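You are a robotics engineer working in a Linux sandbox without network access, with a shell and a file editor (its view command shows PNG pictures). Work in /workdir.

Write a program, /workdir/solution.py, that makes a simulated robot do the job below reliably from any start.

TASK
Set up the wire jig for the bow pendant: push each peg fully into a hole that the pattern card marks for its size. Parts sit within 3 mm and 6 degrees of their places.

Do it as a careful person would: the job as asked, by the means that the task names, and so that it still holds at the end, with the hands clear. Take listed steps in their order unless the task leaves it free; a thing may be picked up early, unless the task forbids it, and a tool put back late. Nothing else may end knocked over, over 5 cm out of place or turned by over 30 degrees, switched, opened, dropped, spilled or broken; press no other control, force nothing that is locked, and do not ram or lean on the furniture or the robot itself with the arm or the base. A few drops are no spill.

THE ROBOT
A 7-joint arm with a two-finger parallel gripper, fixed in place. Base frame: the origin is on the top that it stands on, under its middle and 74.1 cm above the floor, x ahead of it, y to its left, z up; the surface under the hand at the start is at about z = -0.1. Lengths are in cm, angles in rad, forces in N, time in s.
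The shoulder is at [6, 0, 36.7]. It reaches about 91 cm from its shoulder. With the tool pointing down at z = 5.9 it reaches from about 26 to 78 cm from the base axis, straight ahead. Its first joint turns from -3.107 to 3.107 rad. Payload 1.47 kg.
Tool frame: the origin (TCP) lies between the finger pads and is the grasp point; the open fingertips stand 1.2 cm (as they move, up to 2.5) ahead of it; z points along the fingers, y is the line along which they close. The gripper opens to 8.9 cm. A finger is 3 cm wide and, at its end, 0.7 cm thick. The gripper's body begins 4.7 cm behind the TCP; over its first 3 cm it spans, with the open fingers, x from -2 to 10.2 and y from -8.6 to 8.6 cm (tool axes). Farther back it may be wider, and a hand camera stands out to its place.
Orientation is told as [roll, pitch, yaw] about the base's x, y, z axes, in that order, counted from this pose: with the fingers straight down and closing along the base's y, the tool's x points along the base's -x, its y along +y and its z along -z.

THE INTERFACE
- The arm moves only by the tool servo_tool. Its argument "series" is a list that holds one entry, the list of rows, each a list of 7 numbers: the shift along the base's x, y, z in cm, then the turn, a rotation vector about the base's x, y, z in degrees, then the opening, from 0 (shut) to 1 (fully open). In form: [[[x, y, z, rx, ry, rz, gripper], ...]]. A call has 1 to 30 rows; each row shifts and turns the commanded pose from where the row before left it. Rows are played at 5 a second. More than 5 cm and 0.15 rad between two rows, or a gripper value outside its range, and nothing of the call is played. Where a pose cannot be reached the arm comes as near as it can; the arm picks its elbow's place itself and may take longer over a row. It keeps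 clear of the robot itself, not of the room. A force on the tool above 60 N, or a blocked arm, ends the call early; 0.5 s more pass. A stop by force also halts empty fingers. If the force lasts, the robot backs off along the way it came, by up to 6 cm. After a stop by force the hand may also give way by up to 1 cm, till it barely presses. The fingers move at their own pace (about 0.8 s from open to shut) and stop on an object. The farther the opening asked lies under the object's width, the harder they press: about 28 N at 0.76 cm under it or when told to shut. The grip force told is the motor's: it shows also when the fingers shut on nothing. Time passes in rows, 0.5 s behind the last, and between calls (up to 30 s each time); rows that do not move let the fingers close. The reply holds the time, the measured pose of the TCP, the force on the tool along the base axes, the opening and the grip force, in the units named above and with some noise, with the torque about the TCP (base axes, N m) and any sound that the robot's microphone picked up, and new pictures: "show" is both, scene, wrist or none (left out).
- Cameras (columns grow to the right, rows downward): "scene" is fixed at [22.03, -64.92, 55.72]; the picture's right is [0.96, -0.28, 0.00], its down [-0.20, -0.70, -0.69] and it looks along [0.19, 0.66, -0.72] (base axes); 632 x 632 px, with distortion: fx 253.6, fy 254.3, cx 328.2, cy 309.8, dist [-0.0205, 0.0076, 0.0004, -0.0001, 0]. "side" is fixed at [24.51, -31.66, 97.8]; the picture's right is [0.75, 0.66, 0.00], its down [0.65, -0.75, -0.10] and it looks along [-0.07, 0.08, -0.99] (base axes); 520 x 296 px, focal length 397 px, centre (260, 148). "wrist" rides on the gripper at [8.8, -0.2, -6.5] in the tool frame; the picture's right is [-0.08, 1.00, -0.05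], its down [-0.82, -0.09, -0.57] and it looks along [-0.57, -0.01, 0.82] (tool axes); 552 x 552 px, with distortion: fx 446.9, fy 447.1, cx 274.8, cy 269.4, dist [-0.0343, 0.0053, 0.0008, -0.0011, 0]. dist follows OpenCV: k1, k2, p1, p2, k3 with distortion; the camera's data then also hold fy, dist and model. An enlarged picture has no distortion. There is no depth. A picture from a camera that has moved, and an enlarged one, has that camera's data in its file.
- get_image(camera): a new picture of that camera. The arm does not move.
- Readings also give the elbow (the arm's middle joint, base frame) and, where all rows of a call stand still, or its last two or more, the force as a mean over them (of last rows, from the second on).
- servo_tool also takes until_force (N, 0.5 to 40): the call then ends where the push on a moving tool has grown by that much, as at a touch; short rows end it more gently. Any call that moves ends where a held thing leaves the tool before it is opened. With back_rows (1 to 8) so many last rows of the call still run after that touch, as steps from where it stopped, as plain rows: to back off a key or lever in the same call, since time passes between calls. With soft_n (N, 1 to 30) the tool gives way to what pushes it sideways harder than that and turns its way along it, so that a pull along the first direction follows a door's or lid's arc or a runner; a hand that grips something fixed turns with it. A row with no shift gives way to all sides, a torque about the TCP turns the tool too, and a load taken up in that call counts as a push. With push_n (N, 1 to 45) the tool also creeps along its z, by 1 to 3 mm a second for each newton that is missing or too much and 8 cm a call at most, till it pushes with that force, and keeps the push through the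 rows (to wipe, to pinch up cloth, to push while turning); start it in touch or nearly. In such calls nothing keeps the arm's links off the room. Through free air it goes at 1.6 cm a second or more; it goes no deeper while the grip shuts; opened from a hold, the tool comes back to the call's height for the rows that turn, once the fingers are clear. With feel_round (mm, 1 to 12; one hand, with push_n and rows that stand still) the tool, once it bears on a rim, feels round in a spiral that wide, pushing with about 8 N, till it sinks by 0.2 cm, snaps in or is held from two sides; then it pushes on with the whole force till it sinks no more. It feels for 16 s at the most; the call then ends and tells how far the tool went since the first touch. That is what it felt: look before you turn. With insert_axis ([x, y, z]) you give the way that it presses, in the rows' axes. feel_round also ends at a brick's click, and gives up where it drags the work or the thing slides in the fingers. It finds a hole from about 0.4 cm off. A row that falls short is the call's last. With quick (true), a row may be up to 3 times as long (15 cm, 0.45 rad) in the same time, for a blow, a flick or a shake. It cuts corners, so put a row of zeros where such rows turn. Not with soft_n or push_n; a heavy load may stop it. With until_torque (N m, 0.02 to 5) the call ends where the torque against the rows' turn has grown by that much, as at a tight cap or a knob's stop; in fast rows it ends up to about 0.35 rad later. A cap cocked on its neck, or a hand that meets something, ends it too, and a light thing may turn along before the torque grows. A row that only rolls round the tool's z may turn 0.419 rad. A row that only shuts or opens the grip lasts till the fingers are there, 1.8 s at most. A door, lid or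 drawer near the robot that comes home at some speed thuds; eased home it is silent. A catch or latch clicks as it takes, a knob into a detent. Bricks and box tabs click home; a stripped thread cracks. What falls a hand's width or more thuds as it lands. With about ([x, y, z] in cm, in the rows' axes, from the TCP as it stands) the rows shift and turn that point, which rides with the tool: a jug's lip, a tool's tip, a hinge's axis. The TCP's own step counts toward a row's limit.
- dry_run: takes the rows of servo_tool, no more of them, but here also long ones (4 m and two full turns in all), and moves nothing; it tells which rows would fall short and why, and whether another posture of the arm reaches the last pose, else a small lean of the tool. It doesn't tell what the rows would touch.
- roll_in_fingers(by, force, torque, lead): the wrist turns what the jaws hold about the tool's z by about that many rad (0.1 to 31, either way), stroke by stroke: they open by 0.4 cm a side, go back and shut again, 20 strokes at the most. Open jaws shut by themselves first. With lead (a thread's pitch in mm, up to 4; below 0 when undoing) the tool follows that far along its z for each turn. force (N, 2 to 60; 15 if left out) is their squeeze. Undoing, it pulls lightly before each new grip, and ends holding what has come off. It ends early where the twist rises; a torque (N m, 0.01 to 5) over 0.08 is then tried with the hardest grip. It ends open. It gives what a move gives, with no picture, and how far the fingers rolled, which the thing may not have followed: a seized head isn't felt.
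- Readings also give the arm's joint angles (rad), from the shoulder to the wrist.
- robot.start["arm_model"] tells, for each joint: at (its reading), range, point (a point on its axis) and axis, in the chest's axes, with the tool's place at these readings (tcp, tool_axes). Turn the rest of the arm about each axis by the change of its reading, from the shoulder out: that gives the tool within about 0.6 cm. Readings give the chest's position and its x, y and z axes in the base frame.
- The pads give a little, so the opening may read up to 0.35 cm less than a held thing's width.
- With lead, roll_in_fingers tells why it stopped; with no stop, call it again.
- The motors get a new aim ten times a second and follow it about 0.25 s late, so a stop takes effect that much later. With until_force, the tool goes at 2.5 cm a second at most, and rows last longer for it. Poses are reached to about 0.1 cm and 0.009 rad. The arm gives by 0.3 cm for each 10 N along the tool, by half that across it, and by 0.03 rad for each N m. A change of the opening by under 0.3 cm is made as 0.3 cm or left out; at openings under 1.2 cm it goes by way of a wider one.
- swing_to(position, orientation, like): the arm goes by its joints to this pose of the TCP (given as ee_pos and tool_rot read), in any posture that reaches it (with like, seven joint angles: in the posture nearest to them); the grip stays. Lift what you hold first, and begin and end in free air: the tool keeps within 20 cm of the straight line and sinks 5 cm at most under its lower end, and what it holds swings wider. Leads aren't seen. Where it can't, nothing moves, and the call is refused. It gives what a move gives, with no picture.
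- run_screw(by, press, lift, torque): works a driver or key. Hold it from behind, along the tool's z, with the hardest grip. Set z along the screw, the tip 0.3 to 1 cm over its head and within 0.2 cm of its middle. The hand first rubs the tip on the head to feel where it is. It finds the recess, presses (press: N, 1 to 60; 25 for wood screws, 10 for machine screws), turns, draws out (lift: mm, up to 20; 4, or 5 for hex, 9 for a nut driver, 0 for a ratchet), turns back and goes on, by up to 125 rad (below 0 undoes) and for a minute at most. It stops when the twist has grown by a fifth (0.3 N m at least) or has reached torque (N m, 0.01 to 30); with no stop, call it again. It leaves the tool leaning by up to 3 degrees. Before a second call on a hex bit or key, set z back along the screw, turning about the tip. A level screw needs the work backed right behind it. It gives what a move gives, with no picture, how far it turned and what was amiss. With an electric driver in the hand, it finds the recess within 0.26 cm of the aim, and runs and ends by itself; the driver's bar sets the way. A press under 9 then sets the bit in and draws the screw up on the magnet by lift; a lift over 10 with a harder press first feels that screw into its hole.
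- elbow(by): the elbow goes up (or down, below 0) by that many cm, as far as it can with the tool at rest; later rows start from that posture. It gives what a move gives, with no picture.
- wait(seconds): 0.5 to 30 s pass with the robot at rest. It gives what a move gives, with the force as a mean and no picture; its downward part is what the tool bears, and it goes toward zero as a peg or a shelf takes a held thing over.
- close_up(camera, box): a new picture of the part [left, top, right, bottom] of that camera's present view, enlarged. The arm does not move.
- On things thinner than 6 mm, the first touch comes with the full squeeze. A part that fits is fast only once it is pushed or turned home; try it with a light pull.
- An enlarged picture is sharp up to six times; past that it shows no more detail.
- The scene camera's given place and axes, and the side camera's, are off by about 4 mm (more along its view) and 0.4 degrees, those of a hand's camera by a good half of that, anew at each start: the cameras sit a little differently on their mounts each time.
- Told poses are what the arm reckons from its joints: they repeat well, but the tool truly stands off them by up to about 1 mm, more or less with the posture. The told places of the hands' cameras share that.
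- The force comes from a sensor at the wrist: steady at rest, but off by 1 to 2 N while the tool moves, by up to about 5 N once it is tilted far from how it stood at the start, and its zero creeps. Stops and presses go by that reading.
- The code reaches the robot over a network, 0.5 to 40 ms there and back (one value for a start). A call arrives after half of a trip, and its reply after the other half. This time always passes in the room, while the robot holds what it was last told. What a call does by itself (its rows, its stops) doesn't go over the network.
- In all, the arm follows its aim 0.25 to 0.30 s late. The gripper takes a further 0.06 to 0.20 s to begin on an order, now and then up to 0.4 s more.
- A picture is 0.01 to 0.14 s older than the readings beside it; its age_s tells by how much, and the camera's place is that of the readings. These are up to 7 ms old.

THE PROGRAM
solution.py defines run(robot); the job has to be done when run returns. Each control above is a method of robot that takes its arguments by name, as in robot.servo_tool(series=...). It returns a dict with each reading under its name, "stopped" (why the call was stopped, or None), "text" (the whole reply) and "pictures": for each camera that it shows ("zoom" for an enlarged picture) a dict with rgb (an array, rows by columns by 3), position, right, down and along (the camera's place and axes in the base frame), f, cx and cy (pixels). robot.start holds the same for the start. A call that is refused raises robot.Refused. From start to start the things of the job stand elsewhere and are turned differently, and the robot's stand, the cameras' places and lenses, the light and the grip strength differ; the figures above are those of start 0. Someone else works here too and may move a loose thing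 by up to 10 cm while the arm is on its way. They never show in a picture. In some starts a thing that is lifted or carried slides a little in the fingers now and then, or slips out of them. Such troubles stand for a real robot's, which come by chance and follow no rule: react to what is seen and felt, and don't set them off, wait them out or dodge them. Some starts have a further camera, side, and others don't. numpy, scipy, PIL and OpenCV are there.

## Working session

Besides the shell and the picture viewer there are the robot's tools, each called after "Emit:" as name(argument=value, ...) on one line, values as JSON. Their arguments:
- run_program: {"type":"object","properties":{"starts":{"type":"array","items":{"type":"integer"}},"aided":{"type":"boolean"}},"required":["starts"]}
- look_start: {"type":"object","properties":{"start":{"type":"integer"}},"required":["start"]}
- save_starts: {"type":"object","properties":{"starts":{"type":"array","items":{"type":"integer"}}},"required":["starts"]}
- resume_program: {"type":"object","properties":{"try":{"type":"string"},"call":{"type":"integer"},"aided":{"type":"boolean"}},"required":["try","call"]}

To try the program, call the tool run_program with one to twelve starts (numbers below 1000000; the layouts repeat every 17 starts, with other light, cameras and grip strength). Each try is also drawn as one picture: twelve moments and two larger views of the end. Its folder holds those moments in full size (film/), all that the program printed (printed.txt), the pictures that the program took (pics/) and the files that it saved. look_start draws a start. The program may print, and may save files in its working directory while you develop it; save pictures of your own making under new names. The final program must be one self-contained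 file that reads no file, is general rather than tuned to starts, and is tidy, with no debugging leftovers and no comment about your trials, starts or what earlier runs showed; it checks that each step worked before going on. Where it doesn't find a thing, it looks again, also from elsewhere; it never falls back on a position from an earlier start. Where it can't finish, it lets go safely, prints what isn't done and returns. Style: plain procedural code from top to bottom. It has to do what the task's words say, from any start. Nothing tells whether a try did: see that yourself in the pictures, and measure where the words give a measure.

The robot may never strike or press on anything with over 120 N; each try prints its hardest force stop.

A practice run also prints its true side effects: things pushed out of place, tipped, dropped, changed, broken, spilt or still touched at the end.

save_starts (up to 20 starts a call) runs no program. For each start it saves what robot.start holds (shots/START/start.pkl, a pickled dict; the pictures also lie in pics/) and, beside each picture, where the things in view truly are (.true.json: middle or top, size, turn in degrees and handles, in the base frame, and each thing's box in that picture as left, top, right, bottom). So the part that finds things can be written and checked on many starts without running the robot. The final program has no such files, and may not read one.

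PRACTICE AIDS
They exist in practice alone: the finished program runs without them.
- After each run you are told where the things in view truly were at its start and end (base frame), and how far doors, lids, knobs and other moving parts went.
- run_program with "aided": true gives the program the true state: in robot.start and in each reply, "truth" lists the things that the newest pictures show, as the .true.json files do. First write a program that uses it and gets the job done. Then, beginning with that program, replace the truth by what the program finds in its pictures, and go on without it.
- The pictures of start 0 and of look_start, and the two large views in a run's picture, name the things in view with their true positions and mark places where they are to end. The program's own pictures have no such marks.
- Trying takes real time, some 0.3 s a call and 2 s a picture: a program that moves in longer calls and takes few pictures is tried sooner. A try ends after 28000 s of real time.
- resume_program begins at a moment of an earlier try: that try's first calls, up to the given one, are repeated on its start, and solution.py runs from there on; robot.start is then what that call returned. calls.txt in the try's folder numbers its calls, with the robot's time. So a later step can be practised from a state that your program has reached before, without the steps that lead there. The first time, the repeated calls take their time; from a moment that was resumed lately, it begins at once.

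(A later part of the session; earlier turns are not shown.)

```bash
cd /workdir && cat src/p0_head.py src/p1_arm.py
```

```text
"""Set up the wire jig: put every peg into a hole that the pattern card marks for its size.

Lengths are in cm, angles in rad, forces in N; places are in the base frame.
"""
import itertools
import math
from types import SimpleNamespace as Record

import cv2
import numpy as np
from scipy.optimize import least_squares
from scipy.spatial.transform import Rotation

UP = np.array([0.0, 0.0, 1.0])
TOOL_DOWN = np.diag([-1.0, 1.0, -1.0])

# Elbow up, with the wrist turned outward or, to get close to the base, inward.
POSTURES = np.array([[0, 0.3, 0, 2.0, 0, 0.7, 0], [0, 0.3, 0, 2.6, 2.7, -0.3, 0]])

# The gripper.
FULL_WIDTH = 8.87
PAD_HALF = 1.5
PAD_END = 2.52
HOVER = 5.0  # height over a grip from which the hand comes straight down
LET_GO = 0.6  # how far the fingers open to leave a peg

# The kit's proportions. Its real size is these times world.scale, which is measured.
SMALL, MEDIUM, LARGE = range(3)
SIZE_NAMES = ("small", "medium", "large")
HEAD_RADII = (0.6, 0.8, 1.1)
HEAD_LENGTH = 2.0
PIN_RADIUS = 0.3
PIN_LENGTH = 0.9
BEVEL = 0.06  # round the top of a head
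CHAMFER = 0.11  # round the tip of a pin
MOUTH_DEPTH = 0.16  # a pin that is this far in stands in the hole by itself
PITCH = 2.2
PLATE_SIZE = np.array([23.1, 14.45, 1.6])
BLOCK_SIZE = np.array([19.5, 9.65, 1.8])
ANVIL_SIZES = np.outer([0.92, 0.96, 1.0, 1.04, 1.08], [9.0, 9.0, 2.7])
CARD_PITCH = 3.4
CARD_SLOPE = math.radians(60)
CARD_HEIGHT = 27.0

# The hole grid in pitches from its middle: columns 1 to 9 along x, rows A to E down y.
HOLE_NAMES = [row + str(column) for row in "ABCDE" for column in range(1, 10)]
GRID = np.array([[x, y, 0.0] for y in range(2, -3, -1) for x in range(-4, 5)])

# Where to look for pegs, from the plate's middle along the bench and toward the card.
SURVEY_RINGS = (
    np.array([(-14, -10), (-25, -12), (-36, -8), (-36, 7), (-25, 10), (-14, 9),
              (14, 9), (25, 10), (36, 7), (36, -8), (25, -12), (14, -10)]),
    np.array([(0, 10), (0, -22), (-15, -24), (-30, -24), (-46, -16), (-50, -3), (-48, 12),
              (48, 12), (50, -3), (46, -16), (30, -24), (15, -24)]))

# Where to try for a hole that the pin has missed: along the pads, and across them.
HOLE_SEARCHES = (np.array([(0, 0), (0.22, 0), (-0.22, 0), (0, 0.2), (0, -0.2)]),
                 np.array([(0, 0), (0.42, 0), (-0.42, 0), (0.2, 0.2), (-0.2, 0.2), (-0.2, -0.2),
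                           (0.2, -0.2)]))

# Ways to change five numbers by one step, for the searches that fit an outline.
NUDGES = np.array(list(itertools.product((0.0, -1.0, 1.0), repeat=5)))
FEW_NUDGES = NUDGES[np.count_nonzero(NUDGES, axis=1) < 3]
# The pieces of a cylinder's outline; those that run across its own body count less.
OUTLINE_WEIGHTS = np.repeat([1.0, 0.3, 1.0], [8, 8, 20])

arm = Record()
world = Record()


# ---------------------------------------------------------------- geometry

def norm(v):
    return np.linalg.norm(v, axis=-1)


def unit(v):
    return v / np.maximum(norm(v), 1e-9)[..., None]


def turn(vector):
    return Rotation.from_rotvec(vector).as_matrix()


def turn_between(first, second):
    """The rotation vector that takes the first axes to the second."""
    return Rotation.from_matrix(second @ np.swapaxes(first, -1, -2)).as_rotvec()


def turn_onto(first, second):
    """The least turn that takes one direction to another."""
    hinge = np.cross(first, second)
    return turn(unit(hinge) * math.atan2(norm(hinge), first @ second))


def yawed(yaw, slope=0.0):
    return turn([0, 0, yaw]) @ turn([slope, 0, 0])


def heading(angle):
    return np.stack([np.cos(angle), np.sin(angle), np.zeros_like(angle)], -1)


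def circle(count):
    return np.arange(count) * 2 * math.pi / count


def lattice(*values):
    return np.array(list(itertools.product(*values)), float)


def box(centre, half, axes=np.eye(3), is_round=False):
    """A box, or with is_round a cylinder about the third of its axes."""
    return Record(centre=np.array(centre, float), half=np.array(half, float), axes=axes,
                  is_round=is_round)


def corners(solid):
    return solid.centre + (lattice((-1, 1), (-1, 1), (-1, 1)) * solid.half) @ solid.axes.T


def distance_to(solid, points):
    local = np.abs((points - solid.centre) @ solid.axes)
    if solid.is_round:
        local[..., 0] = local[..., 1] = np.hypot(local[..., 0], local[..., 1])
    over = (local - solid.half)[..., int(solid.is_round):]
    return norm(np.maximum(over, 0)) + np.minimum(over.max(-1), 0)


def hidden(points, eye, solids):
    """Which of the points lie behind one of the boxes, as seen from the eye."""
    result = np.zeros(np.broadcast(points, eye).shape[:-1], bool)
    for solid in solids:
        start = (points - solid.centre) @ solid.axes
        way = (eye - points) @ solid.axes + 1e-9
        low, high = (-solid.half - start) / way, (solid.half - start) / way
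        enter, leave = np.minimum(low, high).max(-1), np.maximum(low, high).min(-1)
        result |= (enter < leave) & (leave > 0) & (enter < 1)
    return result


# ---------------------------------------------------------------- the arm and what it may hit

def set_up_arm(robot):
    start = robot.start
    model, chest = start["arm_model"], np.array(start["chest position"])
    arm.robot = robot
    arm.rest = np.array(model["at"])
    arm.limits = np.array(model["range"]) + [0.16, -0.16]
    arm.limits[1, 0] = -0.6  # the elbow stays over the stand, as a wall may be close behind
    arm.limits[3] = 0.62, model["range"][3][1] - 0.05  # it may fold, but is never quite straight
    arm.pivots = np.array(model["point"]) + chest
    arm.hinges = unit(np.array(model["axis"]))
    arm.rest_position = np.array(model["tcp"]) + chest
    arm.rest_axes = np.array(model["tool_axes"]).T
    arm.opening = FULL_WIDTH
    arm.held = None
    take_readings(start)
    camera = start["pictures"]["wrist"]
    arm.lens = (camera["position"] - arm.position) @ arm.axes
    arm.lens_axes = arm.axes.T @ np.array([camera["right"], camera["down"], camera["along"]]).T
    arm.lens_shift, arm.lens_turn = np.zeros(3), np.eye(3)


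def take_readings(reply):
    arm.position = np.array(reply["ee_pos"], float)
    arm.axes = Rotation.from_euler("xyz", reply["tool_rot"]).as_matrix() @ TOOL_DOWN
    arm.joints = np.array(reply["joint angles"], float)
    arm.width = reply["gripper_width"]
    arm.force = np.array(reply.get("mean force", reply["wrist_force"]), float)
    return reply


def forward(joints):
    """Tool places, tool axes, joint places and joint axes for rows of joint angles."""
    spin, shift = np.tile(np.eye(3), (len(joints), 1, 1)), np.zeros((len(joints), 3))
    pivots, hinges = [], []
    for pivot, hinge, angles in zip(arm.pivots, arm.hinges, (joints - arm.rest).T):
        pivots.append(spin @ pivot + shift)
        hinges.append(spin @ hinge)
        spin = spin @ turn(angles[:, None] * hinge)
        shift = pivots[-1] - spin @ pivot
    return (spin @ arm.rest_position + shift, spin @ arm.rest_axes,
            np.stack(pivots, 1), np.stack(hinges, 1))


def inverse(positions, axes, near=None, posture=POSTURES[0]):
    """Joint angles for rows of tool poses, in that posture or near given ones, and which fit."""
    joints = np.array(np.broadcast_to(posture if near is None else near, (len(positions), 7)))
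    if near is None:
        wrist = positions - 24.7 * axes[:, :, 2] - arm.pivots[0]
        joints[:, 0] = np.arctan2(wrist[:, 1], wrist[:, 0])
        left = np.swapaxes(forward(joints)[1], 1, 2) @ axes
        joints[:, 6] = np.arctan2(left[:, 1, 0] - left[:, 0, 1], left[:, 0, 0] + left[:, 1, 1])
    for _ in range(30):
        ease = np.tile([1, 1, 0.3, 1, 0.7, 1, 1], (len(joints), 1))
        ease[(joints[..., None] == arm.limits).any(-1)] = 0.1
        reached, reached_axes, pivots, hinges = forward(joints)
        error = np.hstack([(positions - reached) / 30, turn_between(reached_axes, axes)])
        effect = np.dstack([np.cross(hinges, reached[:, None] - pivots) / 30, hinges])
        effect = effect * ease[..., None]
        damped = np.swapaxes(effect, 1, 2) @ effect + 5e-4 * np.eye(6)
        step = (effect @ np.linalg.solve(damped, error[..., None]))[..., 0] * ease
        joints += step / np.maximum(1, np.abs(step).max(1, keepdims=True) / 0.4)
        joints[:, :6] = np.clip(joints[:, :6], *arm.limits[:6].T)
    if near is None:
        joints[:, 6] = (joints[:, 6] + math.pi) % (2 * math.pi) - math.pi
    at_ease = (np.abs(joints[:, 2]) < 0.65) & (joints[:, 5] > -0.5)
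    fits = (np.abs(joints[:, 6]) < arm.limits[6, 1]) & (norm(error) < 0.002) & at_ease
    return np.clip(joints, *arm.limits.T), fits


def finger_boxes(width):
    """Pads and their backing in the tool frame; the fingers draw back as they open."""
    end = PAD_END - 5.87 + math.sqrt(5.87 ** 2 - (width / 2 - 0.8) ** 2)
    return [part for side in (-1, 1) for part in (
        box([0, side * (width / 2 + 0.35), end - 2.0], [PAD_HALF, 0.35, 2.0]),
        box([0, side * (width / 2 + 1.0), end - 2.4], [0.9, 0.3, 1.6]))]


def finger_balls(width, spacing=0.5):
    """Points on the fingers, as rows of x, y, z and a radius of nought."""
    points = []
    for part in finger_boxes(width):
        along_x, along_z = (np.linspace(-h, h, int(2 * h / spacing) + 2) for h in part.half[::2])
        points.append(part.centre + lattice(along_x, (-part.half[1], part.half[1]), along_z))
    return np.pad(np.vstack(points), ((0, 0), (0, 1)))


def hand_balls(width):
    """Balls (x, y, z, radius) that cover the links, the body, the wrist and the camera."""
    balls = [[x, side * (width / 2 + out), z + width / 12, 1.3] for x in (-0.7, 0.7)
             for side in (-1, 1) for out, z in ((0.9, -2.4), (2.5, -3.8), (4.3, -4.9))]
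    balls += [[0, y, z, radius] for y in (-3.8, 0, 3.8) for z, radius in ((-6.5, 3.1), (-9.5, 3.6))]
    balls += [[0, 0, -13, 5.2], [0, 0, -17, 6], [0, 0, -22, 5.5], [0, 0, -27, 6]]
    balls += [[-4, 0, -8.8, 2.8], [-4, 0, -11, 2.8], [6.3, 0, -10.5, 2.0]]
    balls += [[*(arm.lens - 1.3 * arm.lens_axes[:, 2]), 3.2]]
    return np.array(balls)


def stand_solids():
    """The robot's own stand: slab, foot, column and camera pole."""
    return [box([0.2, 4.2, 8.4], [14, 17.5, 1.8]), box([0, 0, 3], [14, 14, 4], is_round=True),
            box([6, 0, 26], [7, 7, 17], is_round=True),
            box([-10, 17, 60], [4.5, 4.5, 55], is_round=True)]


def card_solids():
    """The card with its prop, the wall and shelves behind it, and walls to either side."""
    card = world.card
    if card is None:
        return [box([0, 0, 0], [200, 200, CARD_HEIGHT])]
    level = yawed(card.yaw)
    half = np.array([6.2, 4.45, 2.5]) * card.pitch
    robot_at = (arm.pivots[0] - world.plate.middle) @ level[:, 0]
    sides = [box(world.plate.middle + side * (max(52, side * robot_at + 19) + 20) * level[:, 0],
                 [20, 90, 120], level) for side in (-1, 1)]
    return [box(card.middle + card.axes @ [0, -0.25 * card.pitch, -half[2]], half, card.axes),
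            box(card.middle + level @ [0, 30, 0], [90, 20, 120], level),
            box(card.middle + level @ [0, 10, 85], [90, 25, 30], level)] + sides


def plate_solid():
    half = PLATE_SIZE * world.scale / 2
    return box(world.plate.middle - half[2] * UP, half, world.plate.axes)


def all_peg_solids(but=None):
    pegs = world.loose + [seated(hole) for hole in world.placed]
    return [solid for peg in pegs if peg is not but for solid in peg_solids(peg)]


def obstacles(but=None):
    """All that the arm may hit, with the table last."""
    solids = stand_solids() + card_solids() + world.blocks + world.clutter + all_peg_solids(but)
    if world.plate is not None:
        solids.append(plate_solid())
    return solids + [box([0, 0, world.table - 50], [200, 200, 50])]


def gap_of(points, radii, solids, enough=4.0):
    """The least gap between each row of balls and the solids, counted up to enough."""
    gap = np.full(len(points), enough)
    middle = points.mean(1)
    spread = (norm(points - middle[:, None]) + radii).max(1)
    for solid in solids:
        near = distance_to(solid, middle) - spread < gap
        if near.any():
            gap[near] = np.minimum(gap[near], (distance_to(solid, points[near]) - radii).min(1))
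    return gap


def tool_gap(balls, positions, axes, solids):
    return gap_of(positions[:, None] + balls[:, :3] @ np.swapaxes(axes, -1, -2), balls[:, 3], solids)


def body_gap(joints, width, solids):
    """The least gap of the hand's body and the forearm to the solids and to each other."""
    positions, axes, pivots, _ = forward(joints)
    balls = hand_balls(width)
    hand = positions[:, None] + balls[:, :3] @ np.swapaxes(axes, 1, 2)
    shares = np.linspace(0, 1, 7)[:, None]
    forearm = pivots[:, 3:4] * (1 - shares) + pivots[:, 4:5] * shares
    return np.min([gap_of(hand, balls[:, 3], solids), gap_of(forearm, 7.0, solids),
                   norm(forearm - hand[:, -1:]).min(1) - 9.0], 0)


# ---------------------------------------------------------------- moving

def play(rows, **options):
    series = [[[float(v) for v in row] + [float(arm.opening / FULL_WIDTH)] for row in rows]]
    return take_readings(arm.robot.servo_tool(series=series, **options))


def rest(rows=1, **options):
    return play([np.zeros(6)] * rows, **options)


def set_opening(width):
    if width != arm.opening:
        arm.opening = width
        rest(3)


def move_by(shift, spin=np.zeros(3), step=2.0, **options):
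    """Move the tool in a straight line; tell whether the move ran to its end."""
    count = max(math.ceil(norm(shift) / step), math.ceil(norm(spin) / 0.1), 1)
    count = min(count, 30)
    return not play([np.r_[shift, np.degrees(spin)] / count] * count, **options)["stopped"]


def move_to(position, axes, **options):
    return move_by(position - arm.position, turn_between(arm.axes, axes), **options)


def settle(position, axes):
    """Close in on a pose until the tool is within a fraction of a millimetre of it."""
    for _ in range(4):
        if norm((position - arm.position) * [1, 1, 0.5]) < 0.035:
            break
        move_to(position, axes)
    return norm(position - arm.position) < 0.2


def gaps_at(joints, width, solids):
    """Tool places, and the gaps that the fingers with their peg and the rest of the arm keep."""
    positions, axes, _, _ = forward(joints)
    tips = finger_balls(width, 1.5)
    if arm.held is not None:
        tips = np.vstack([tips, [*arm.held.middle, 2.0]])
    return positions, np.column_stack([tool_gap(tips, positions, axes, solids),
                                       body_gap(joints, width, solids)])


def plan_way(goal):
    """Joint angles to pass on the way to the goal: direct, or raised at either end."""
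    solids = obstacles() + [box([0, 0, world.table], [200, 200, 2.2])]
    ends = np.array([arm.joints, goal])
    end_places, end_gaps = gaps_at(ends, arm.width, solids)

    def is_clear(first, second):
        count = 6 + int(np.abs(second - first).max() / 0.04)
        places, gaps = gaps_at(np.linspace(first, second, count), arm.width, solids)
        near_ends = end_gaps - 0.3 + norm(places[:, None] - end_places)[..., None] * (0.3, 0.1)
        return (gaps >= np.minimum(near_ends.min(1), (2.5, 1.5))).all()

    if is_clear(*ends):
        return [goal]
    axes, outward = forward(ends)[1], (end_places - arm.pivots[0]) * [1, 1, 0]
    uprighting = np.cross(axes[:, :, 2], -UP)
    stops = [arm.joints], [goal]
    for share in np.linspace(0.1, 1, 20):
        aside = world.dice.uniform(-1, 1, (2, 3)) * [18, 18, 0]
        raised = end_places + share * (30 * UP + aside + share * (36 * unit(outward) - outward))
        raised[:, 2] = np.minimum(raised[:, 2], 38)
        for end, stop in enumerate(inverse(raised, turn(share * uprighting) @ axes, ends)[0]):
            if is_clear(ends[end], stop):
                for other in stops[1 - end]:
                    if is_clear(stop, other):
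                        way = [other, stop] if end else [stop, other]
                        return [joints for joints in way if norm(joints - ends).min() > 0] + [goal]
                stops[end].append(stop)
    return None


def swing_step(goal, position, axes):
    """One short swing or, if the robot finds none, the same way in small straight moves."""
    angles = Rotation.from_matrix(axes @ TOOL_DOWN).as_euler("xyz")
    try:
        return not take_readings(arm.robot.swing_to(
            position=position.tolist(), orientation=angles.tolist(), like=goal.tolist()))["stopped"]
    except arm.robot.Refused:
        trace("REFUSED", sys.exc_info()[1], goal.round(2), arm.joints)  # DEV
        count = 2 + int(np.abs(goal - arm.joints).max() / 0.2)
        places, all_axes, _, _ = forward(np.linspace(arm.joints, goal, count)[1:])
        places[-1], all_axes[-1] = position, axes
        return all(move_to(place, place_axes) and norm(place - arm.position) < 1
                   for place, place_axes in zip(places, all_axes))


def swing(goal, position=None, axes=None):
    """Go by the joints to a posture, ending on the exact pose if one is given."""
    pieces = 1 + int(np.abs(goal - arm.joints)[:6].max() / 0.9)
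    stops = np.linspace(arm.joints, goal, pieces + 1)[1:]
    places, all_axes, _, _ = forward(stops)
    if position is not None:
        places[-1], all_axes[-1] = position, axes
    return all(map(swing_step, stops, places, all_axes)) and norm(arm.position - places[-1]) < 0.5


def travel(position, axes, joints):
    """Take the tool through free air to a pose; tell whether it got there."""
    way = plan_way(joints)
    if way is None or len(way) > 1: trace("  way", way and [forward(w[None])[0][0].round() for w in way])  # DEV
    return way is not None and all(map(swing, way[:-1])) and swing(joints, position, axes)
```

```bash
cd /workdir && cat src/p6_plan.py src/p7_survey.py
```

```text
# ---------------------------------------------------------------- planning grips

def pads_beyond(middles, ways):
    """How far the pads reach from points in given directions, all in the tool frame."""
    ends = np.array([[-PAD_HALF, 0, PAD_END], [PAD_HALF, 0, PAD_END]])
    return ((ends - middles[..., None, :]) * ways[..., None, :]).sum(-1).max(-1)


def pin_free(middles, axes):
    """How far the pin of a held peg stands out below the pads once the peg is upright."""
    free = (HEAD_LENGTH / 2 + PIN_LENGTH) * world.scale - pads_beyond(middles, -axes)
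    return np.where((axes[..., 2] < -0.6) & (axes[..., 0] > -0.68), free, -1.0)


def on_pads(points):
    return (np.abs(points[..., 0]) < PAD_HALF - 0.2) & (points[..., 2] < PAD_END - 0.2)


def reachable(positions, axes, width, solids):
    """Joint angles over the poses, and a cost that is endless where the hand can't come down."""
    joints, costs = np.zeros((len(axes), 7)), np.full(len(axes), np.inf)
    left = np.ones(len(axes), bool)
    for posture in POSTURES:
        if left.any():
            low, fits = inverse(positions[left], axes[left], posture=posture)
            high, fits_high = inverse(positions[left] + HOVER * UP, axes[left], low)
            gap = np.minimum(body_gap(low, width, solids), body_gap(high, width, solids))
            fits &= fits_high & (gap > 0.4) & (np.abs(high - low).max(1) < 0.8)
            cost = (0.4 * np.maximum(2 - gap, 0) + np.maximum(np.abs(low[:, 6]) - 2.6, 0)
                    + np.maximum(0.9 - low[:, 3], 0) + np.maximum(np.abs(low[:, 4]) - 1.6, 0)
                    + 0.05 * norm(high - arm.joints))
            joints[left], costs[left] = high, np.where(fits, cost, np.inf)
            left = np.isinf(costs) & (norm((positions - arm.pivots[0])[:, :2]) < 30)
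    return joints, costs


def crowding(positions, axes, width, solids):
    """A cost for fingers that come close to the solids, endless where they'd touch."""
    balls = finger_balls(width, 0.4)
    gap = tool_gap(balls[balls[:, 2] > -0.6], positions, axes, solids)
    return np.where(gap > 0.08, 6 * np.maximum(0.65 - gap, 0) ** 2, np.inf)


def grip_turns(peg):
    """Tool axes that close the pads on the head's sides or, if it lies, on the peg's ends."""
    if abs(peg.axis[2]) > 0.99:
        rows = lattice(circle(24), np.radians(range(-63, 64, 7)), [0])
    else:
        yaws = math.atan2(peg.axis[1], peg.axis[0]) + circle(4)
        rows = lattice(yaws[::2], np.radians(range(-64, 65, 4)), (0, -0.15, 0.15, -0.3, 0.3))
        if abs(peg.axis[2]) < 0.12:
            rows = np.vstack([rows, lattice(yaws[1::2], np.radians(range(-56, 57, 8)), [0])])
    return (turn(rows[:, 2:] * peg.axis) @ turn(rows[:, :1] * UP)
            @ turn(rows[:, 1:2] * [0, 1, 0]) @ TOOL_DOWN)


def drop_to_lie(radius, middles, axes):
    """How far the pads reach below a held peg that is laid down; endless if it can't be."""
    down = unit(UP - axes[..., 2:] * axes)
    can_lie = (down[..., 2] > 0.5) & (down[..., 0] < 0.6)
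    return np.where(can_lie, pads_beyond(middles, down) - radius, np.inf)


def hold_cost(peg, middles, axes):
    """A cost for ways to hold a peg: least if it's firm and the pin can go straight in."""
    shares = np.linspace(-0.47, 0.47, 20)[:, None, None] * HEAD_LENGTH * world.scale
    contact = on_pads(middles + shares * axes).mean(0)
    free, drop = pin_free(middles, axes), drop_to_lie(peg.radius, middles, axes)
    next_step = np.select([free > 0.5, free > 0.2, drop < 0.6, axes[:, 2] > 0.9],
                          [1.5 * np.maximum(1.3 - free, 0), 4, 5 + 3 * np.maximum(drop + 0.1, 0), 9],
                          np.inf)
    by_ends = (np.abs(axes[:, 1]) > 0.9) * (2 - 3 * np.minimum(drop, 0))
    return (np.where(contact > 0.12, 5 * np.maximum(0.65 - contact, 0) ** 2, np.inf) + next_step
            + 0.3 * np.abs(middles[:, 0]) + by_ends)


def plan_grip(peg):
    """The best way to take hold of a peg, or None."""
    solids, turns = obstacles(but=peg), grip_turns(peg)
    turn_costs = reachable(peg.middle - 2.6 * turns[:, :, 2] + UP, turns, 3.0, solids)[1]
    turn_costs += norm(turns[:, :2, 2]) + 4 * np.abs(turns[:, 2, 1])
    for middle, axes in world.failed_grips:
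        if norm(middle - peg.middle) < 1.5:
            turn_costs += 2.5 * (norm(turn_between(turns, axes)) < 0.4)
    seats = lattice(np.linspace(-2.2, 2.2, 23), [0], np.arange(1.3, 3.5, 0.1))
    which = np.repeat(np.flatnonzero(np.isfinite(turn_costs)), len(seats))
    axes, middles = turns[which], np.resize(seats, (len(which), 3))
    held_axes = peg.axis @ axes
    middles[:, 1] = held_axes[:, 1] * PIN_LENGTH * world.scale / 2
    positions = peg.middle - (axes @ middles[..., None])[..., 0]
    widths = np.where(np.abs(held_axes[:, 1]) > 0.9,
                      (HEAD_LENGTH + PIN_LENGTH) * world.scale, 2 * peg.radius)
    lowest = (peg.middle[2] - pads_beyond(middles, -axes[:, 2])
              - np.abs(axes[:, 2, 1]) * (widths / 2 + 1.1))
    costs = turn_costs[which] + hold_cost(peg, middles, held_axes)
    costs[lowest < floor_under(peg.middle[None])[0] + 0.1] = np.inf
    around = [solid for solid in solids if corners(solid)[:, 2].max() > peg.middle[2] - 0.45
              or distance_to(solid, np.r_[peg.middle[:2], solid.centre[2]]) > 0]
    order, best = np.argsort(costs)[:np.isfinite(costs).sum()], None
    for batch in np.array_split(order, 1 + len(order) // 300):
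        if not len(batch) or (best and best.cost < costs[batch[0]] + 0.1):
            break
        for width, slack in itertools.product(set(widths[batch]), (1.0, 0.7, 0.45)):
            rows = batch[widths[batch] == width]
            totals = (costs[rows] + 1.5 * (1 - slack)
                      + crowding(positions[rows], axes[rows], width + slack, around))
            better = totals < (best.cost if best else np.inf)
            if better.any():
                rows, totals = rows[better], totals[better]
                joints, reach = reachable(positions[rows], axes[rows], width + slack, solids)
                index = np.argmin(np.where(np.isfinite(reach), totals, np.inf))
                if np.isfinite(reach[index]):
                    best = Record(position=positions[rows[index]], axes=axes[rows[index]],
                                  joints=joints[index], width=width, opening=width + slack,
                                  cost=totals[index])
    return best


def poses_for(held, axis, middles, count=24):
    """Tool poses, turned all round, that have the held peg at these places and at that slant."""
    tilt = turn_onto(TOOL_DOWN @ held.axis, axis)
    axes = np.tile(turn(circle(count)[:, None] * UP) @ tilt @ TOOL_DOWN, (len(middles), 1, 1))
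    return np.repeat(middles, count, axis=0) - axes @ held.middle, axes


def seated(hole):
    middle = world.plate.holes[hole] + HEAD_LENGTH * world.scale / 2 * UP
    return make_peg(world.pattern[hole], middle, UP)


def open_holes(size):
    return [hole for hole, marked in world.pattern.items()
            if marked == size and hole not in world.placed]


def plan_insertion(holes):
    """The hole that the held peg gets to best, with the tool's pose over it, or None."""
    positions, axes = poses_for(arm.held, UP, [seated(hole).middle for hole in holes])
    joints, costs = reachable(positions, axes, arm.width + LET_GO, obstacles())
    costs += crowding(positions, axes, arm.width + LET_GO, all_peg_solids() + card_solids())
    costs += np.repeat([world.failed_holes.count(hole) for hole in holes], len(costs) // len(holes))
    best = np.argmin(costs)
    if np.isinf(costs[best]):
        return None
    return Record(hole=holes[best * len(holes) // len(costs)], position=positions[best],
                  axes=axes[best], joints=joints[best])


def bare_spots():
    """Spots on the table that have nothing near them and look plain all round."""
    spots = flat_points(world.plate.middle, world.plate.axes, (48, 28), 4.0).reshape(-1, 3)
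    spots[:, 2] = world.table
    spots = spots[gap_of(spots[:, None], 0.0, obstacles()[:-1], 6.0) > 5]
    patches = spots[:, None] + flat_points(np.zeros(3), np.eye(3), (4, 4), 0.5).reshape(-1, 3)
    plain, views = np.zeros((2,) + patches.shape[:2])
    for shot in world.shots:
        seen, pixels = shows(shot, patches, screens()), project(shot, patches)
        tint = sample(shot.colour, pixels) - shot.usual
        plain += (seen & (norm(sample(blur(shot.edges, 2.5), pixels)) < 0.3)
                  & (np.abs(tint[..., 0] - tint[..., 2]) < 0.2))
        views += seen
    return spots[(plain > 0.5 * views).mean(1) > 0.97]


def plan_set_down():
    """Where to stand or lay the held peg so that it can be gripped better, or None."""
    held, spots, solids = arm.held, bare_spots(), obstacles()
    if not len(spots):
        return None
    if pin_free(held.middle, held.axis) > 0.15:
        axis = UP
    elif held.axis[2] > 0.9:
        axis = -UP
    else:
        axis = unit(TOOL_DOWN @ held.axis * [1, 1, 0])
    positions, axes = poses_for(held, axis, spots + max(depths_of(held.radius, axis)) * UP, 12)
    joints, costs = reachable(positions, axes, arm.width + LET_GO, solids)
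    middles, ways = positions + axes @ held.middle, axes @ held.axis
    next_axes = (turn(np.arctan2(ways[:, 1:2], ways[:, :1]) * UP)
                 @ turn([0, 0 if axis[2] > 0 else 1.05, 0]) @ TOOL_DOWN)
    next_costs = reachable(middles - 3 * next_axes[:, :, 2] + UP, next_axes, 3.0, solids)[1]
    costs += 2 * np.minimum(next_costs, 3) + world.dice.uniform(0, 0.2, len(costs))
    costs += 0.02 * (norm(positions - arm.position) + norm(middles - world.plate.middle))
    best = np.argmin(costs)
    trace("  set down", len(spots), middles[best], ways[best], costs[best], next_costs[best])  # DEV
    if np.isinf(costs[best]):
        return None
    return Record(position=positions[best], axes=axes[best], joints=joints[best])


# ---------------------------------------------------------------- keeping track of the table

def views_round(spot, distance, count):
    shots = []
    for way in heading(circle(count) + world.dice.uniform(0, 2 * math.pi)):
        shots += filter(None, [look_at(spot, distance, 0.4 * way - UP, unlike=shots)])
    return shots


def follow_plate(shots):
    """Refine the plate's place from pictures; false if it isn't where it was."""
    sightings = [sight_dots(shot, world.plate) for shot in shots]
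    expected = sum(in_view(shot, project(shot, world.plate.holes)).sum() for shot in shots)
    if sum(which.sum() for _, which, _ in sightings) < max(5, 0.2 * expected):
        trace("PLATE few", [w.sum() for _, w, _ in sightings], expected)  # DEV
        return False
    plate = fit_grid(world.plate, sightings, [0, 1, 3])
    misses = np.hstack([norm(project(shot, plate.holes[which]) - pixels)
                        for shot, which, pixels in sightings])
    trace("  plate", len(misses), expected, np.median(misses), plate.middle - world.plate.middle)  # DEV
    if np.median(misses) > 2 or norm(plate.holes - world.plate.holes).max() > 0.3:
        return False
    world.plate = plate
    return True


def look_at_plate():
    """Pictures of the plate from three sides, after finding it anew; none if it is gone."""
    side, back = bench_axes()
    for distance, way in zip((28, 36, 36, 36, 36, 44), (0, -back, side, -side, back, 0)):
        shot = look_at(world.plate.middle + 6 * way, distance)
        plate = shot and find_plate(shot)
        world.plate = plate or world.plate
        if shot and follow_plate([shot]):
            shots = [shot] + views_round(world.plate.middle, 28, 2)
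            if follow_plate(shots):
                return shots
    return []


def is_missing(peg, shots):
    match, views = peg_match(peg, peg.middle[None], peg.axis[None], views_of(peg, shots, screens()), True)
    if views < 0.8 or match[0] < 0.45: trace("  SEATED?", peg.size, match, views)  # DEV
    return views > 0.8 and not (match[0] > 0.3 and has_its_colour(peg, shots))


def note_pegs(pegs, close_spot=None):
    """Sort pegs into those that stand in a hole marked for them and the loose ones."""
    for peg in pegs:
        hole = int(np.argmin(norm(world.plate.holes - peg.middle)))
        depth = world.plate.middle[2] - tip_of(peg)[2]
        is_over = norm((peg.middle - world.plate.holes[hole])[:2]) < 0.7
        is_in = is_over and peg.axis[2] > 0.95 and depth > MOUTH_DEPTH
        if is_in and world.pattern.get(hole) == peg.size and hole not in world.misfits:
            world.placed.add(hole)
        elif not (is_over and hole in world.placed):
            trace("  loose", peg.size, peg.middle, peg.axis, peg.match, peg.views)  # DEV
            leans = 0 < abs(peg.axis[2]) < 0.99
            seen_closely = close_spot is not None and norm(peg.middle - close_spot) < 4
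            peg.is_sure = seen_closely or (peg.views > 2.8 and peg.match > 0.55 and not leans)
            world.loose.append(peg)


def is_short_of_pegs():
    return any(sum(peg.size == size for peg in world.loose) < len(open_holes(size))
               for size in range(3))


def survey():
    """Find out afresh where everything is, looking farther out while a peg is missing."""
    DEV.tag = "survey"  # DEV
    world.clutter = [box([0, 0, world.table], [200, 200, 5.5])]
    shots = look_at_plate()
    if not shots:
        return False
    world.clutter, unknown = [], world.clutter
    world.blocks, world.loose = [], []
    world.placed = {hole for hole in world.placed if not is_missing(seated(hole), shots)}
    world.pressed &= world.placed
    trace("survey placed", len(world.placed), len(world.pressed))  # DEV
    side, back = bench_axes()
    for places in SURVEY_RINGS:
        if not is_short_of_pegs():
            break
        world.clutter = unknown
        for along, across in places + world.dice.uniform(-1.5, 1.5, 2):
            shots += filter(None, [look_at(world.plate.middle + along * side + across * back, 28)])
        taken = stand_solids() + card_solids()[:2] + [plate_solid()]
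        world.blocks = find_boxes(shots, [BLOCK_SIZE * world.scale], taken)
        world.clutter = find_boxes(shots, ANVIL_SIZES, taken + world.blocks)
        trace("boxes", [b.centre for b in world.blocks + world.clutter])  # DEV
        world.clutter += [box(anvil.centre + 2.6 * UP, [2.6, 2.6, 1.6], anvil.axes)
                          for anvil in world.clutter]
        world.loose, world.shots = [], shots
        note_pegs(find_pegs(shots, world.plate.middle, (68, 38)))
    return True


def look_closely(spot):
    """Find the pegs round a spot anew in close views."""
    DEV.tag = "close"  # DEV
    world.loose.append(make_peg(LARGE, spot, UP))
    pegs = find_pegs(views_round(spot, 22, 3), spot, (11, 11))
    world.loose = [old for old in world.loose if norm(old.middle - spot) > 4]
    note_pegs([peg for peg in pegs if all(norm(old.middle - peg.middle) > 1.1 for old in world.loose)],
              spot)
```

```bash
cd /workdir && cat src/p5_see.py; cat dev/hooks.py
```

```text
# ---------------------------------------------------------------- matching outlines

def segments(shot, path):
    """Middles, doubled directions and lengths that a path's pieces have in a picture."""
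    pixels = project(shot, path)
    dx, dy = np.moveaxis(np.diff(pixels, axis=-2), -1, 0)
    return ((pixels[..., 1:, :] + pixels[..., :-1, :]) / 2,
            unit(np.stack([dx * dx - dy * dy, 2 * dx * dy], -1)), np.hypot(dx, dy))


def edge_match(shot, path, roughly=False):
    """For each piece of a path: 1 on an edge along it, 0 on nothing, -1 on an edge across it."""
    middles, directions, _ = segments(shot, path)
    return (sample(shot.wide_edges if roughly else shot.edges, middles) * directions).sum(-1)


def shows(shot, points, solids):
    return in_view(shot, project(shot, points)) & ~hidden(points, eye_of(shot)[0], solids)


def screens():
    """The big things that can hide a peg."""
    return stand_solids()[:1] + card_solids()[:1] + [plate_solid()] + world.blocks + world.clutter


def rim_of(half):
    """A path round the top of a box, from the box's middle."""
    ends = np.array([[-1, -1, 1], [1, -1, 1], [1, 1, 1], [-1, 1, 1], [-1, -1, 1]]) * half
    return np.vstack([np.linspace(a, b, 16, endpoint=False) for a, b in zip(ends, ends[1:])]
                     + [ends[-1]])


def fit_box(solid, shots):
    """The box set onto its outline, how well that matches and in how many views it shows."""
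    rim = solid.centre + rim_of(solid.half) @ solid.axes.T
    seen = [shows(shot, rim[1:], screens()[:2]) for shot in shots]
    moves = 0.25 * NUDGES
    for _ in range(6):
        centres, axes = solid.centre + moves[:, :3], turn(moves[:, 3:4] * UP / 7) @ solid.axes
        halves = solid.half * (1 + moves[:, 4:] / solid.half[0])
        paths = centres[:, None] + (rim_of(1) * halves[:, None]) @ np.swapaxes(axes, 1, 2)
        totals = sum(edge_match(shot, paths) @ part for shot, part in zip(shots, seen) if part.any())
        best = np.argmax(totals)
        solid, moves = box(centres[best], halves[best], axes[best]), 0.65 * moves
    return solid, np.max(totals) / (np.sum(seen) + 1), np.sum(seen) / len(rim)


def edge_map(shots, points):
    """The pictures' mean edge field on a level raster that is turned as the plate is."""
    field, views = np.zeros(points.shape[:2] + (2,)), np.full(points.shape[:2], 1.0)
    ways = 0.01 * heading(world.plate.yaw + circle(8)[:4, None, None]) * [[-1], [1]]
    for shot in shots:
        seen = shows(shot, points, screens()[:2])
        if seen.any():
            matches = edge_match(shot, points[seen][:, None] + ways)[..., 0]
            field[seen] += (matches[:2] - matches[2:]).T / 2
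            views += seen
    return blur(field / views[..., None], 0.8)


def find_boxes(shots, sizes, taken):
    """Boxes of about one of these sizes on the table, other than the taken ones."""
    step = 0.25
    middle = np.r_[world.plate.middle[:2], world.table + np.mean(sizes, axis=0)[2]]
    points = flat_points(middle, world.plate.axes, (64, 34), step)
    field = edge_map(shots, points)
    shapes = list(itertools.product(np.array(sizes) / 2, circle(120)[:60]))
    scores, choices = np.zeros(field.shape[:2]), np.zeros(field.shape[:2], int)
    for index, (half, yaw) in enumerate(shapes):
        rim, reach = rim_of(half) @ yawed(yaw).T, int(norm(half) / step) + 1
        columns, rows = (np.round((rim[1:] + rim[:-1]) / 2 / step).astype(int) + reach).T[:2]
        kernel = np.zeros((2 * reach + 1, 2 * reach + 1))
        kernel[rows, columns] = np.repeat([1, -1, 1, -1], 16) / 64
        score = cv2.filter2D(np.float32(field @ heading(2 * yaw)[:2]), -1, kernel)
        choices[score > scores], scores = index, np.maximum(score, scores)
    found = []
    for row, column in list(zip(*peaks(scores, 6, 0.15)))[:60]:
        half, yaw = shapes[choices[row, column]]
        solid = box(points[row, column] - half[2] * UP, half, yawed(world.plate.yaw + yaw))
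        inner = solid.centre + rim_of(half * [0.7, 0.7, 0]) @ solid.axes.T
        if all(distance_to(other, inner).min() > 0 for other in taken + found):
            solid, match, views = fit_box(solid, shots)
            trace("box", solid.centre, solid.half * 2, round(scores[row, column], 2), round(match, 2), round(views, 1))  # DEV
            if match > 0.55 and views > 1.7:
                found.append(solid)
    return found


# ---------------------------------------------------------------- finding pegs

def make_peg(size, middle, axis):
    """A peg by the middle of its head and the direction from its pin to its head."""
    return Record(size=size, middle=middle, axis=axis, radius=HEAD_RADII[size] * world.scale)


def axes_about(axis):
    across = unit(np.cross(UP, axis) if abs(axis[2]) < 0.999 else np.cross(axis, [1.0, 0, 0]))
    return np.column_stack([np.cross(across, axis), across, axis])


def peg_solids(peg):
    """Head and pin."""
    head, pin, thin = np.array([HEAD_LENGTH / 2, PIN_LENGTH / 2, PIN_RADIUS]) * world.scale
    axes = axes_about(peg.axis)
    return [box(peg.middle, [peg.radius, peg.radius, head], axes, is_round=True),
            box(peg.middle - (head + pin) * peg.axis, [thin, thin, pin], axes, is_round=True)]


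def cylinder_outlines(middles, axes, radius, half, eye, bevels=(0, BEVEL)):
    """Paths over what shows of cylinders: the near end, a side, half the far end, a side."""
    toward = eye - middles
    along = (toward * axes).sum(-1, keepdims=True)
    out = toward - along * axes
    edge = np.arccos(np.minimum(radius / norm(out), 1))[:, None]
    angles = (edge * np.r_[np.ones(22), np.linspace(1, -1, 9), -np.ones(6)]
              + np.r_[circle(16), np.zeros(21)])[..., None]
    levels = np.r_[np.ones(16), np.linspace(1, -1, 7), -np.ones(7), np.linspace(-1, 1, 7)][:, None]
    levels, out = levels * np.sign(along)[:, None], unit(out)
    radii = np.reshape(radius, (-1, 1, 1)) - bevels[0] * (levels == -1) - bevels[1] * (levels == 1)
    spokes = np.cos(angles) * out[:, None] + np.sin(angles) * np.cross(axes, out)[:, None]
    return middles[:, None] + half * levels * axes[:, None] + radii * spokes


def peg_outlines(peg, middles, axes, eye):
    head, pin, thin = np.array([HEAD_LENGTH / 2, PIN_LENGTH / 2, PIN_RADIUS]) * world.scale
    return [cylinder_outlines(middles, axes, peg.radius, head, eye),
            cylinder_outlines(middles - (head + pin) * axes, axes, thin, pin, eye, (CHAMFER, 0))]


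def outline_weights(peg, shot, solids):
    """The share that each piece has of a peg's outline in a picture; nought where it is hidden."""
    eye, points, weights = eye_of(shot)[0], [], []
    paths = peg_outlines(peg, peg.middle[None], peg.axis[None], eye)
    for (path,), other_part in zip(paths, peg_solids(peg)[::-1]):
        points.append((path[1:] + path[:-1]) / 2)
        rays = points[-1] + np.linspace(-2, 2, 21)[:, None, None] * unit(eye - points[-1])
        is_free = (distance_to(other_part, rays) > 0.04).all(0)
        weights.append(segments(shot, path)[2] * OUTLINE_WEIGHTS * is_free)
    return np.hstack(weights) / np.sum(weights) * shows(shot, np.vstack(points), solids)


def views_of(peg, shots, solids):
    """The pictures in which a good part of the peg's outline shows, each with its weights."""
    views = [(shot, outline_weights(peg, shot, solids)) for shot in shots
             if in_view(shot, project(shot, peg.middle))]
    return [(shot, weights) for shot, weights in views if weights.sum() > 0.45]


def peg_match(peg, middles, axes, views, roughly=False):
    """How well outlines of poses near the peg's match, and in how many full views it shows."""
    total, count = np.zeros(len(middles)), 1e-6
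    for shot, weights in views:
        paths = peg_outlines(peg, middles, axes, eye_of(shot)[0])
        total += np.hstack([edge_match(shot, path, roughly) for path in paths]) @ weights
        count += weights.sum()
    return total / count, count


def has_its_colour(peg, shots):
    """Small pegs are gold, medium ones black and large ones white."""
    inside = peg.middle + 0.5 * peg.radius * NUDGES[::9, :3]
    colours = np.vstack([(sample(shot.colour, project(shot, inside)) - shot.usual)
                         [shows(shot, inside, screens())] for shot in shots] + [np.zeros(3)])
    yellow, bright = np.median(colours[:, 0] - colours[:, 2]), np.median(colours[:, 1])
    return (yellow > 0.25, yellow < 0.3 and bright < -0.2, yellow < 0.3 and bright > -0.35)[peg.size]


def floor_under(points):
    """The height of the table, the plate or the block under each point."""
    heights = np.full(points.shape[:-1], world.table)
    for solid in [plate_solid()] + world.blocks + world.clutter:
        inside = (np.abs((points - solid.centre) @ solid.axes) < solid.half)[..., :2].all(-1)
        heights[inside] = solid.centre[2] + solid.half[2]
    return heights


def depths_of(radius, axes):
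    """How far the head and the pin reach down from the head's middle."""
    upright, level = axes[..., 2] * world.scale, norm(axes[..., :2])
    return (HEAD_LENGTH / 2 * np.abs(upright) + radius * level,
            (HEAD_LENGTH / 2 + PIN_LENGTH) * upright + PIN_RADIUS * level)


def oddness(radius, middles, axes):
    """What speaks against poses: floating, sinking where there is no hole, leaning, pin up."""
    floor, (head, pin) = floor_under(middles), depths_of(radius, axes)
    height, lowest = middles[:, 2] - floor, np.maximum(head, pin)
    off_floor = np.maximum(height - lowest, np.where(floor > world.table, head, lowest) - height)
    lean = np.minimum(np.abs(axes[:, 2]), norm(axes[:, :2]))
    return (0.4 * np.maximum(off_floor - 0.05, 0) + 0.2 * np.minimum(lean, 0.25)
            + 0.2 * (axes[:, 2] < -0.7) * (floor > world.table))


def fit_peg(peg, shots, steps=(0.2, 0.1, 0.06, 0.03)):
    """The resting peg set onto its outlines, with its match and the number of its views."""
    solids = screens()
    for step in steps:
        views = views_of(peg, shots, solids)
        for _ in range(4):
            middles = peg.middle + step * FEW_NUDGES[:, :3]
            axes = unit(peg.axis + step * FEW_NUDGES[:, 3:] @ axes_about(peg.axis)[:, :2].T)
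            matches, count = peg_match(peg, middles, axes, views, roughly=step > 0.09)
            matches -= oddness(peg.radius, middles, axes)
            best = np.argmax(matches)
            peg = make_peg(peg.size, middles[best], axes[best])
            if best == 0:
                break
    peg.match, peg.views, peg.shots = matches[best], count, [shot for shot, _ in views]
    if abs(peg.axis[2]) > 0.99 or abs(peg.axis[2]) < 0.12:
        peg.axis = unit(peg.axis * ([0, 0, 1] if abs(peg.axis[2]) > 0.5 else [1, 1, 0]))
    return peg


def busy_spots(shots, middle, half):
    """Spots on the floor where the pictures show edges of several directions close together."""
    spots = flat_points(middle, world.plate.axes, half, 0.25).reshape(-1, 3)
    spots[:, 2] = floor_under(spots)
    total, views = np.zeros(len(spots)), np.zeros(len(spots))
    for shot in shots:
        edges = shot.edges * (norm(shot.edges) > 0.4)[..., None]
        busy = blur(norm(edges), 9) - norm(blur(edges, 9))
        seen = shows(shot, spots + 1.2 * UP, screens())
        total[seen] += sample(busy, project(shot, spots[seen] + 1.2 * UP))
        views += seen
    return spots[(views >= 2) & (total > 0.07 * views)]


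def likely_pegs(shots, spots):
    """For each spot the resting peg whose head matches best there, best first."""
    poses = [(UP, PIN_LENGTH), (-UP, 0)] + [(way, 0) for way in heading(circle(16)[:8])]
    poses += [(unit(way + 0.8 * UP), 0) for way in heading(circle(10))]
    sizes = np.repeat(range(3), len(poses))
    axes, lifts = (np.array(column * 3) for column in zip(*poses))
    radii, half = np.array(HEAD_RADII)[sizes] * world.scale, HEAD_LENGTH * world.scale / 2
    rises = np.outer(lifts * world.scale + depths_of(radii, axes)[0], UP)
    tiles = np.unique(np.floor(spots / [3, 3, 0.1]), axis=0, return_inverse=True)[1].ravel()
    solids, ranked = screens(), []
    for tile in set(tiles):
        places = spots[tiles == tile]
        middle = places.mean(0)
        total, views = np.zeros((len(places), len(axes))), np.full(len(places), 0.4)
        for shot in shots:
            seen = shows(shot, places + 1.2 * UP, solids)
            if seen.any():
                outlines = cylinder_outlines(middle + rises, axes, radii, half, eye_of(shot)[0])
                pixels, directions, lengths = segments(shot, outlines)
                lengths *= OUTLINE_WEIGHTS
                directions *= (lengths / lengths.sum(1, keepdims=True))[..., None]
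                shifts = project(shot, places[seen] + 1.2 * UP) - project(shot, middle + 1.2 * UP)
                edges = sample(shot.wide_edges, np.float32(pixels) + np.float32(shifts)[:, None, None])
                total[seen] += np.einsum("sokc,okc->so", edges, np.float32(directions))
                views += seen
        ranked += zip(total.max(1) / views, places, total.argmax(1))
    ranked.sort(key=lambda entry: -entry[0])
    return [(match, make_peg(sizes[pose], place + rises[pose], axes[pose]))
            for match, place, pose in ranked if match > 0.23]


def best_pose(guess, shots):
    """Fit a guess and, if it's at all like a peg, the other ways that one could rest there."""
    peg = fit_peg(guess, shots)
    if peg.match < 0.28:
        return peg
    floor = np.r_[peg.middle[:2], floor_under(peg.middle[None])]
    fits = [peg]
    for size in range(3):
        other = make_peg(size, peg.middle, peg.axis)
        if has_its_colour(other, shots):
            head, pin = depths_of(other.radius, UP)
            poses = [(pin, UP), (head, UP if floor[2] > world.table else -UP)]
            if abs(peg.axis[2]) < 1:
                level = unit(peg.axis * [1, 1, 0])
                poses += [(other.radius, end * level) for end in (1, -1)]
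                poses += [(peg.middle[2] - floor[2], unit(end * level + slant * UP))
                          for end in (1, -1) for slant in (0.8, -0.5)]
            fits += [fit_peg(make_peg(size, floor + height * UP, axis), shots) for height, axis in poses]
    return max(fits, key=lambda fit: fit.match + 0.03 * min(fit.views, 3) + has_its_colour(fit, shots))


def find_pegs(shots, middle, half):
    """The pegs that show in at least two of the pictures within a patch of the table."""
    pegs, tried = [], []
    for rough, guess in likely_pegs(shots, busy_spots(shots, middle, half)):
        if (any(norm(guess.middle - other.middle) < 0.6 for other in tried)
                or any(norm(guess.middle - peg.middle) < peg.radius + 0.55 for peg in pegs)):
            continue
        tried.append(guess)
        peg = best_pose(guess, shots)
        peg.rough = rough  # DEV
        if hasattr(DEV, 'all'): DEV.all.append(peg)  # DEV
        others = screens() + [peg_solids(other)[0] for other in pegs]
        is_apart = all(distance_to(other, peg.middle) > 0.6 * peg.radius for other in others)
        if is_apart and peg.match > 0.53 and peg.views > 1.5 and has_its_colour(peg, shots):
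            pegs.append(peg)
    return pegs


def in_room(held, position, axes):
    return make_peg(held.size, position + axes @ held.middle, axes @ held.axis)


def in_hand(peg, position, axes):
    return make_peg(peg.size, (peg.middle - position) @ axes, peg.axis @ axes)


def tip_of(peg):
    return peg.middle - (HEAD_LENGTH / 2 + PIN_LENGTH) * world.scale * peg.axis


def see_held(shot):
    """Correct how the peg is thought to sit between the pads, in which it may have slid."""
    shot = Record(**{**vars(shot), "clear": np.ones_like(shot.clear)})
    before, closing = in_room(arm.held, shot.tool, shot.tool_axes), shot.tool_axes[:, 1]
    sight = unit(before.middle - eye_of(shot)[0])
    ways = np.array([unit(np.cross(closing, sight)), closing, sight])

    def best_move(near, spans, roughly=False):
        steps = lattice(*(np.linspace(-1, 1, count) for count in (17, 5, 3, 15)))
        moves = near + np.unique(steps * spans, axis=0)
        middles, axes = before.middle + moves[:, :3] @ ways, turn(moves[:, 3:] * closing) @ before.axis
        peg = make_peg(before.size, middles[len(moves) // 2], axes[len(moves) // 2])
        peg.radius *= 0.975  # its sides sink into the pads
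        matches = peg_match(peg, middles, axes, views_of(peg, [shot], []), roughly)[0]
        best = np.argmax(matches - 0.1 * norm(moves))
        return matches[best], moves[best]

    match, move = best_move([0, 0, 0.2, 0], [0.12, 0.08, 0.2, 0])
    move[2] = 0
    slid_match, slide = best_move(best_move(0, [1.0, 0.08, 0.5, 0.8], roughly=True)[1],
                                  [0.12, 0.04, 0.15, 0.12])
    trace("  held", match, move, slid_match, slide)  # DEV
    if slid_match > match + (0.05 if abs(slide[0]) > 0.15 else 0.1):
        match, move = slid_match, slide * [1, 1, 0.5, 1]
    if match > 0.35:
        peg = make_peg(before.size, before.middle + move[:3] @ ways, turn(move[3] * closing) @ before.axis)
        arm.held = in_hand(peg, shot.tool, shot.tool_axes)

import pickle, time, copy, os, sys
DEV = Record(n=0, tag='', t0=time.time(), truth={}, log=None)
np.set_printoptions(precision=2, suppress=True, linewidth=170)
def trace(*a):
    if DEV.log is None: DEV.log = open('log.txt', 'w')
    print(f'[{DEV.n}]', *[round(float(x), 2) if isinstance(x, (float, np.floating)) else x for x in a], file=DEV.log, flush=True)
def keep(picture):
    os.makedirs('k', exist_ok=True)
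    a = {k: v for k, v in vars(arm).items() if k != 'robot'}
    w = {k: v for k, v in vars(world).items() if k not in ('shots','bare')}
    w['loose'] = [Record(**{k: v for k, v in vars(p).items() if k != 'shots'}) for p in w.get('loose', [])]
    p = dict(picture); p['rgb'] = cv2.imencode('.png', picture['rgb'])[1]
    pickle.dump(dict(picture=p, arm=a, world=w, tag=DEV.tag, truth=DEV.truth), open(f'k/{DEV.n:03d}.pkl', 'wb'))
    DEV.n += 1
_take_readings = take_readings
def take_readings(reply):
    if reply.get('truth'): DEV.truth = reply['truth']
    if reply.get('sound'): trace('SOUND', reply['sound'])
    if reply.get('stopped') and 'grown' not in reply['stopped'] and 'touch' not in reply['stopped']: trace('STOP', reply['stopped'][:150])
    return _take_readings(reply)
def true_near(peg):
    T = [t for t in DEV.truth if t['name'].endswith(' peg')]
    if not T: return ''
    c = peg.middle - 0.45 * world.scale * peg.axis
    t = min(T, key=lambda t: norm(c - t['centre']))
    return f"err {c - t['centre']} tilt {math.degrees(math.acos(np.clip(peg.axis[2], -1, 1))):.0f}/{t['tilt']}"
_keep = keep
def keep(picture):
    _keep(picture)
    if DEV.n > 170: trace('END guard', time.time() - DEV.t0); raise SystemError('picture guard')
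```

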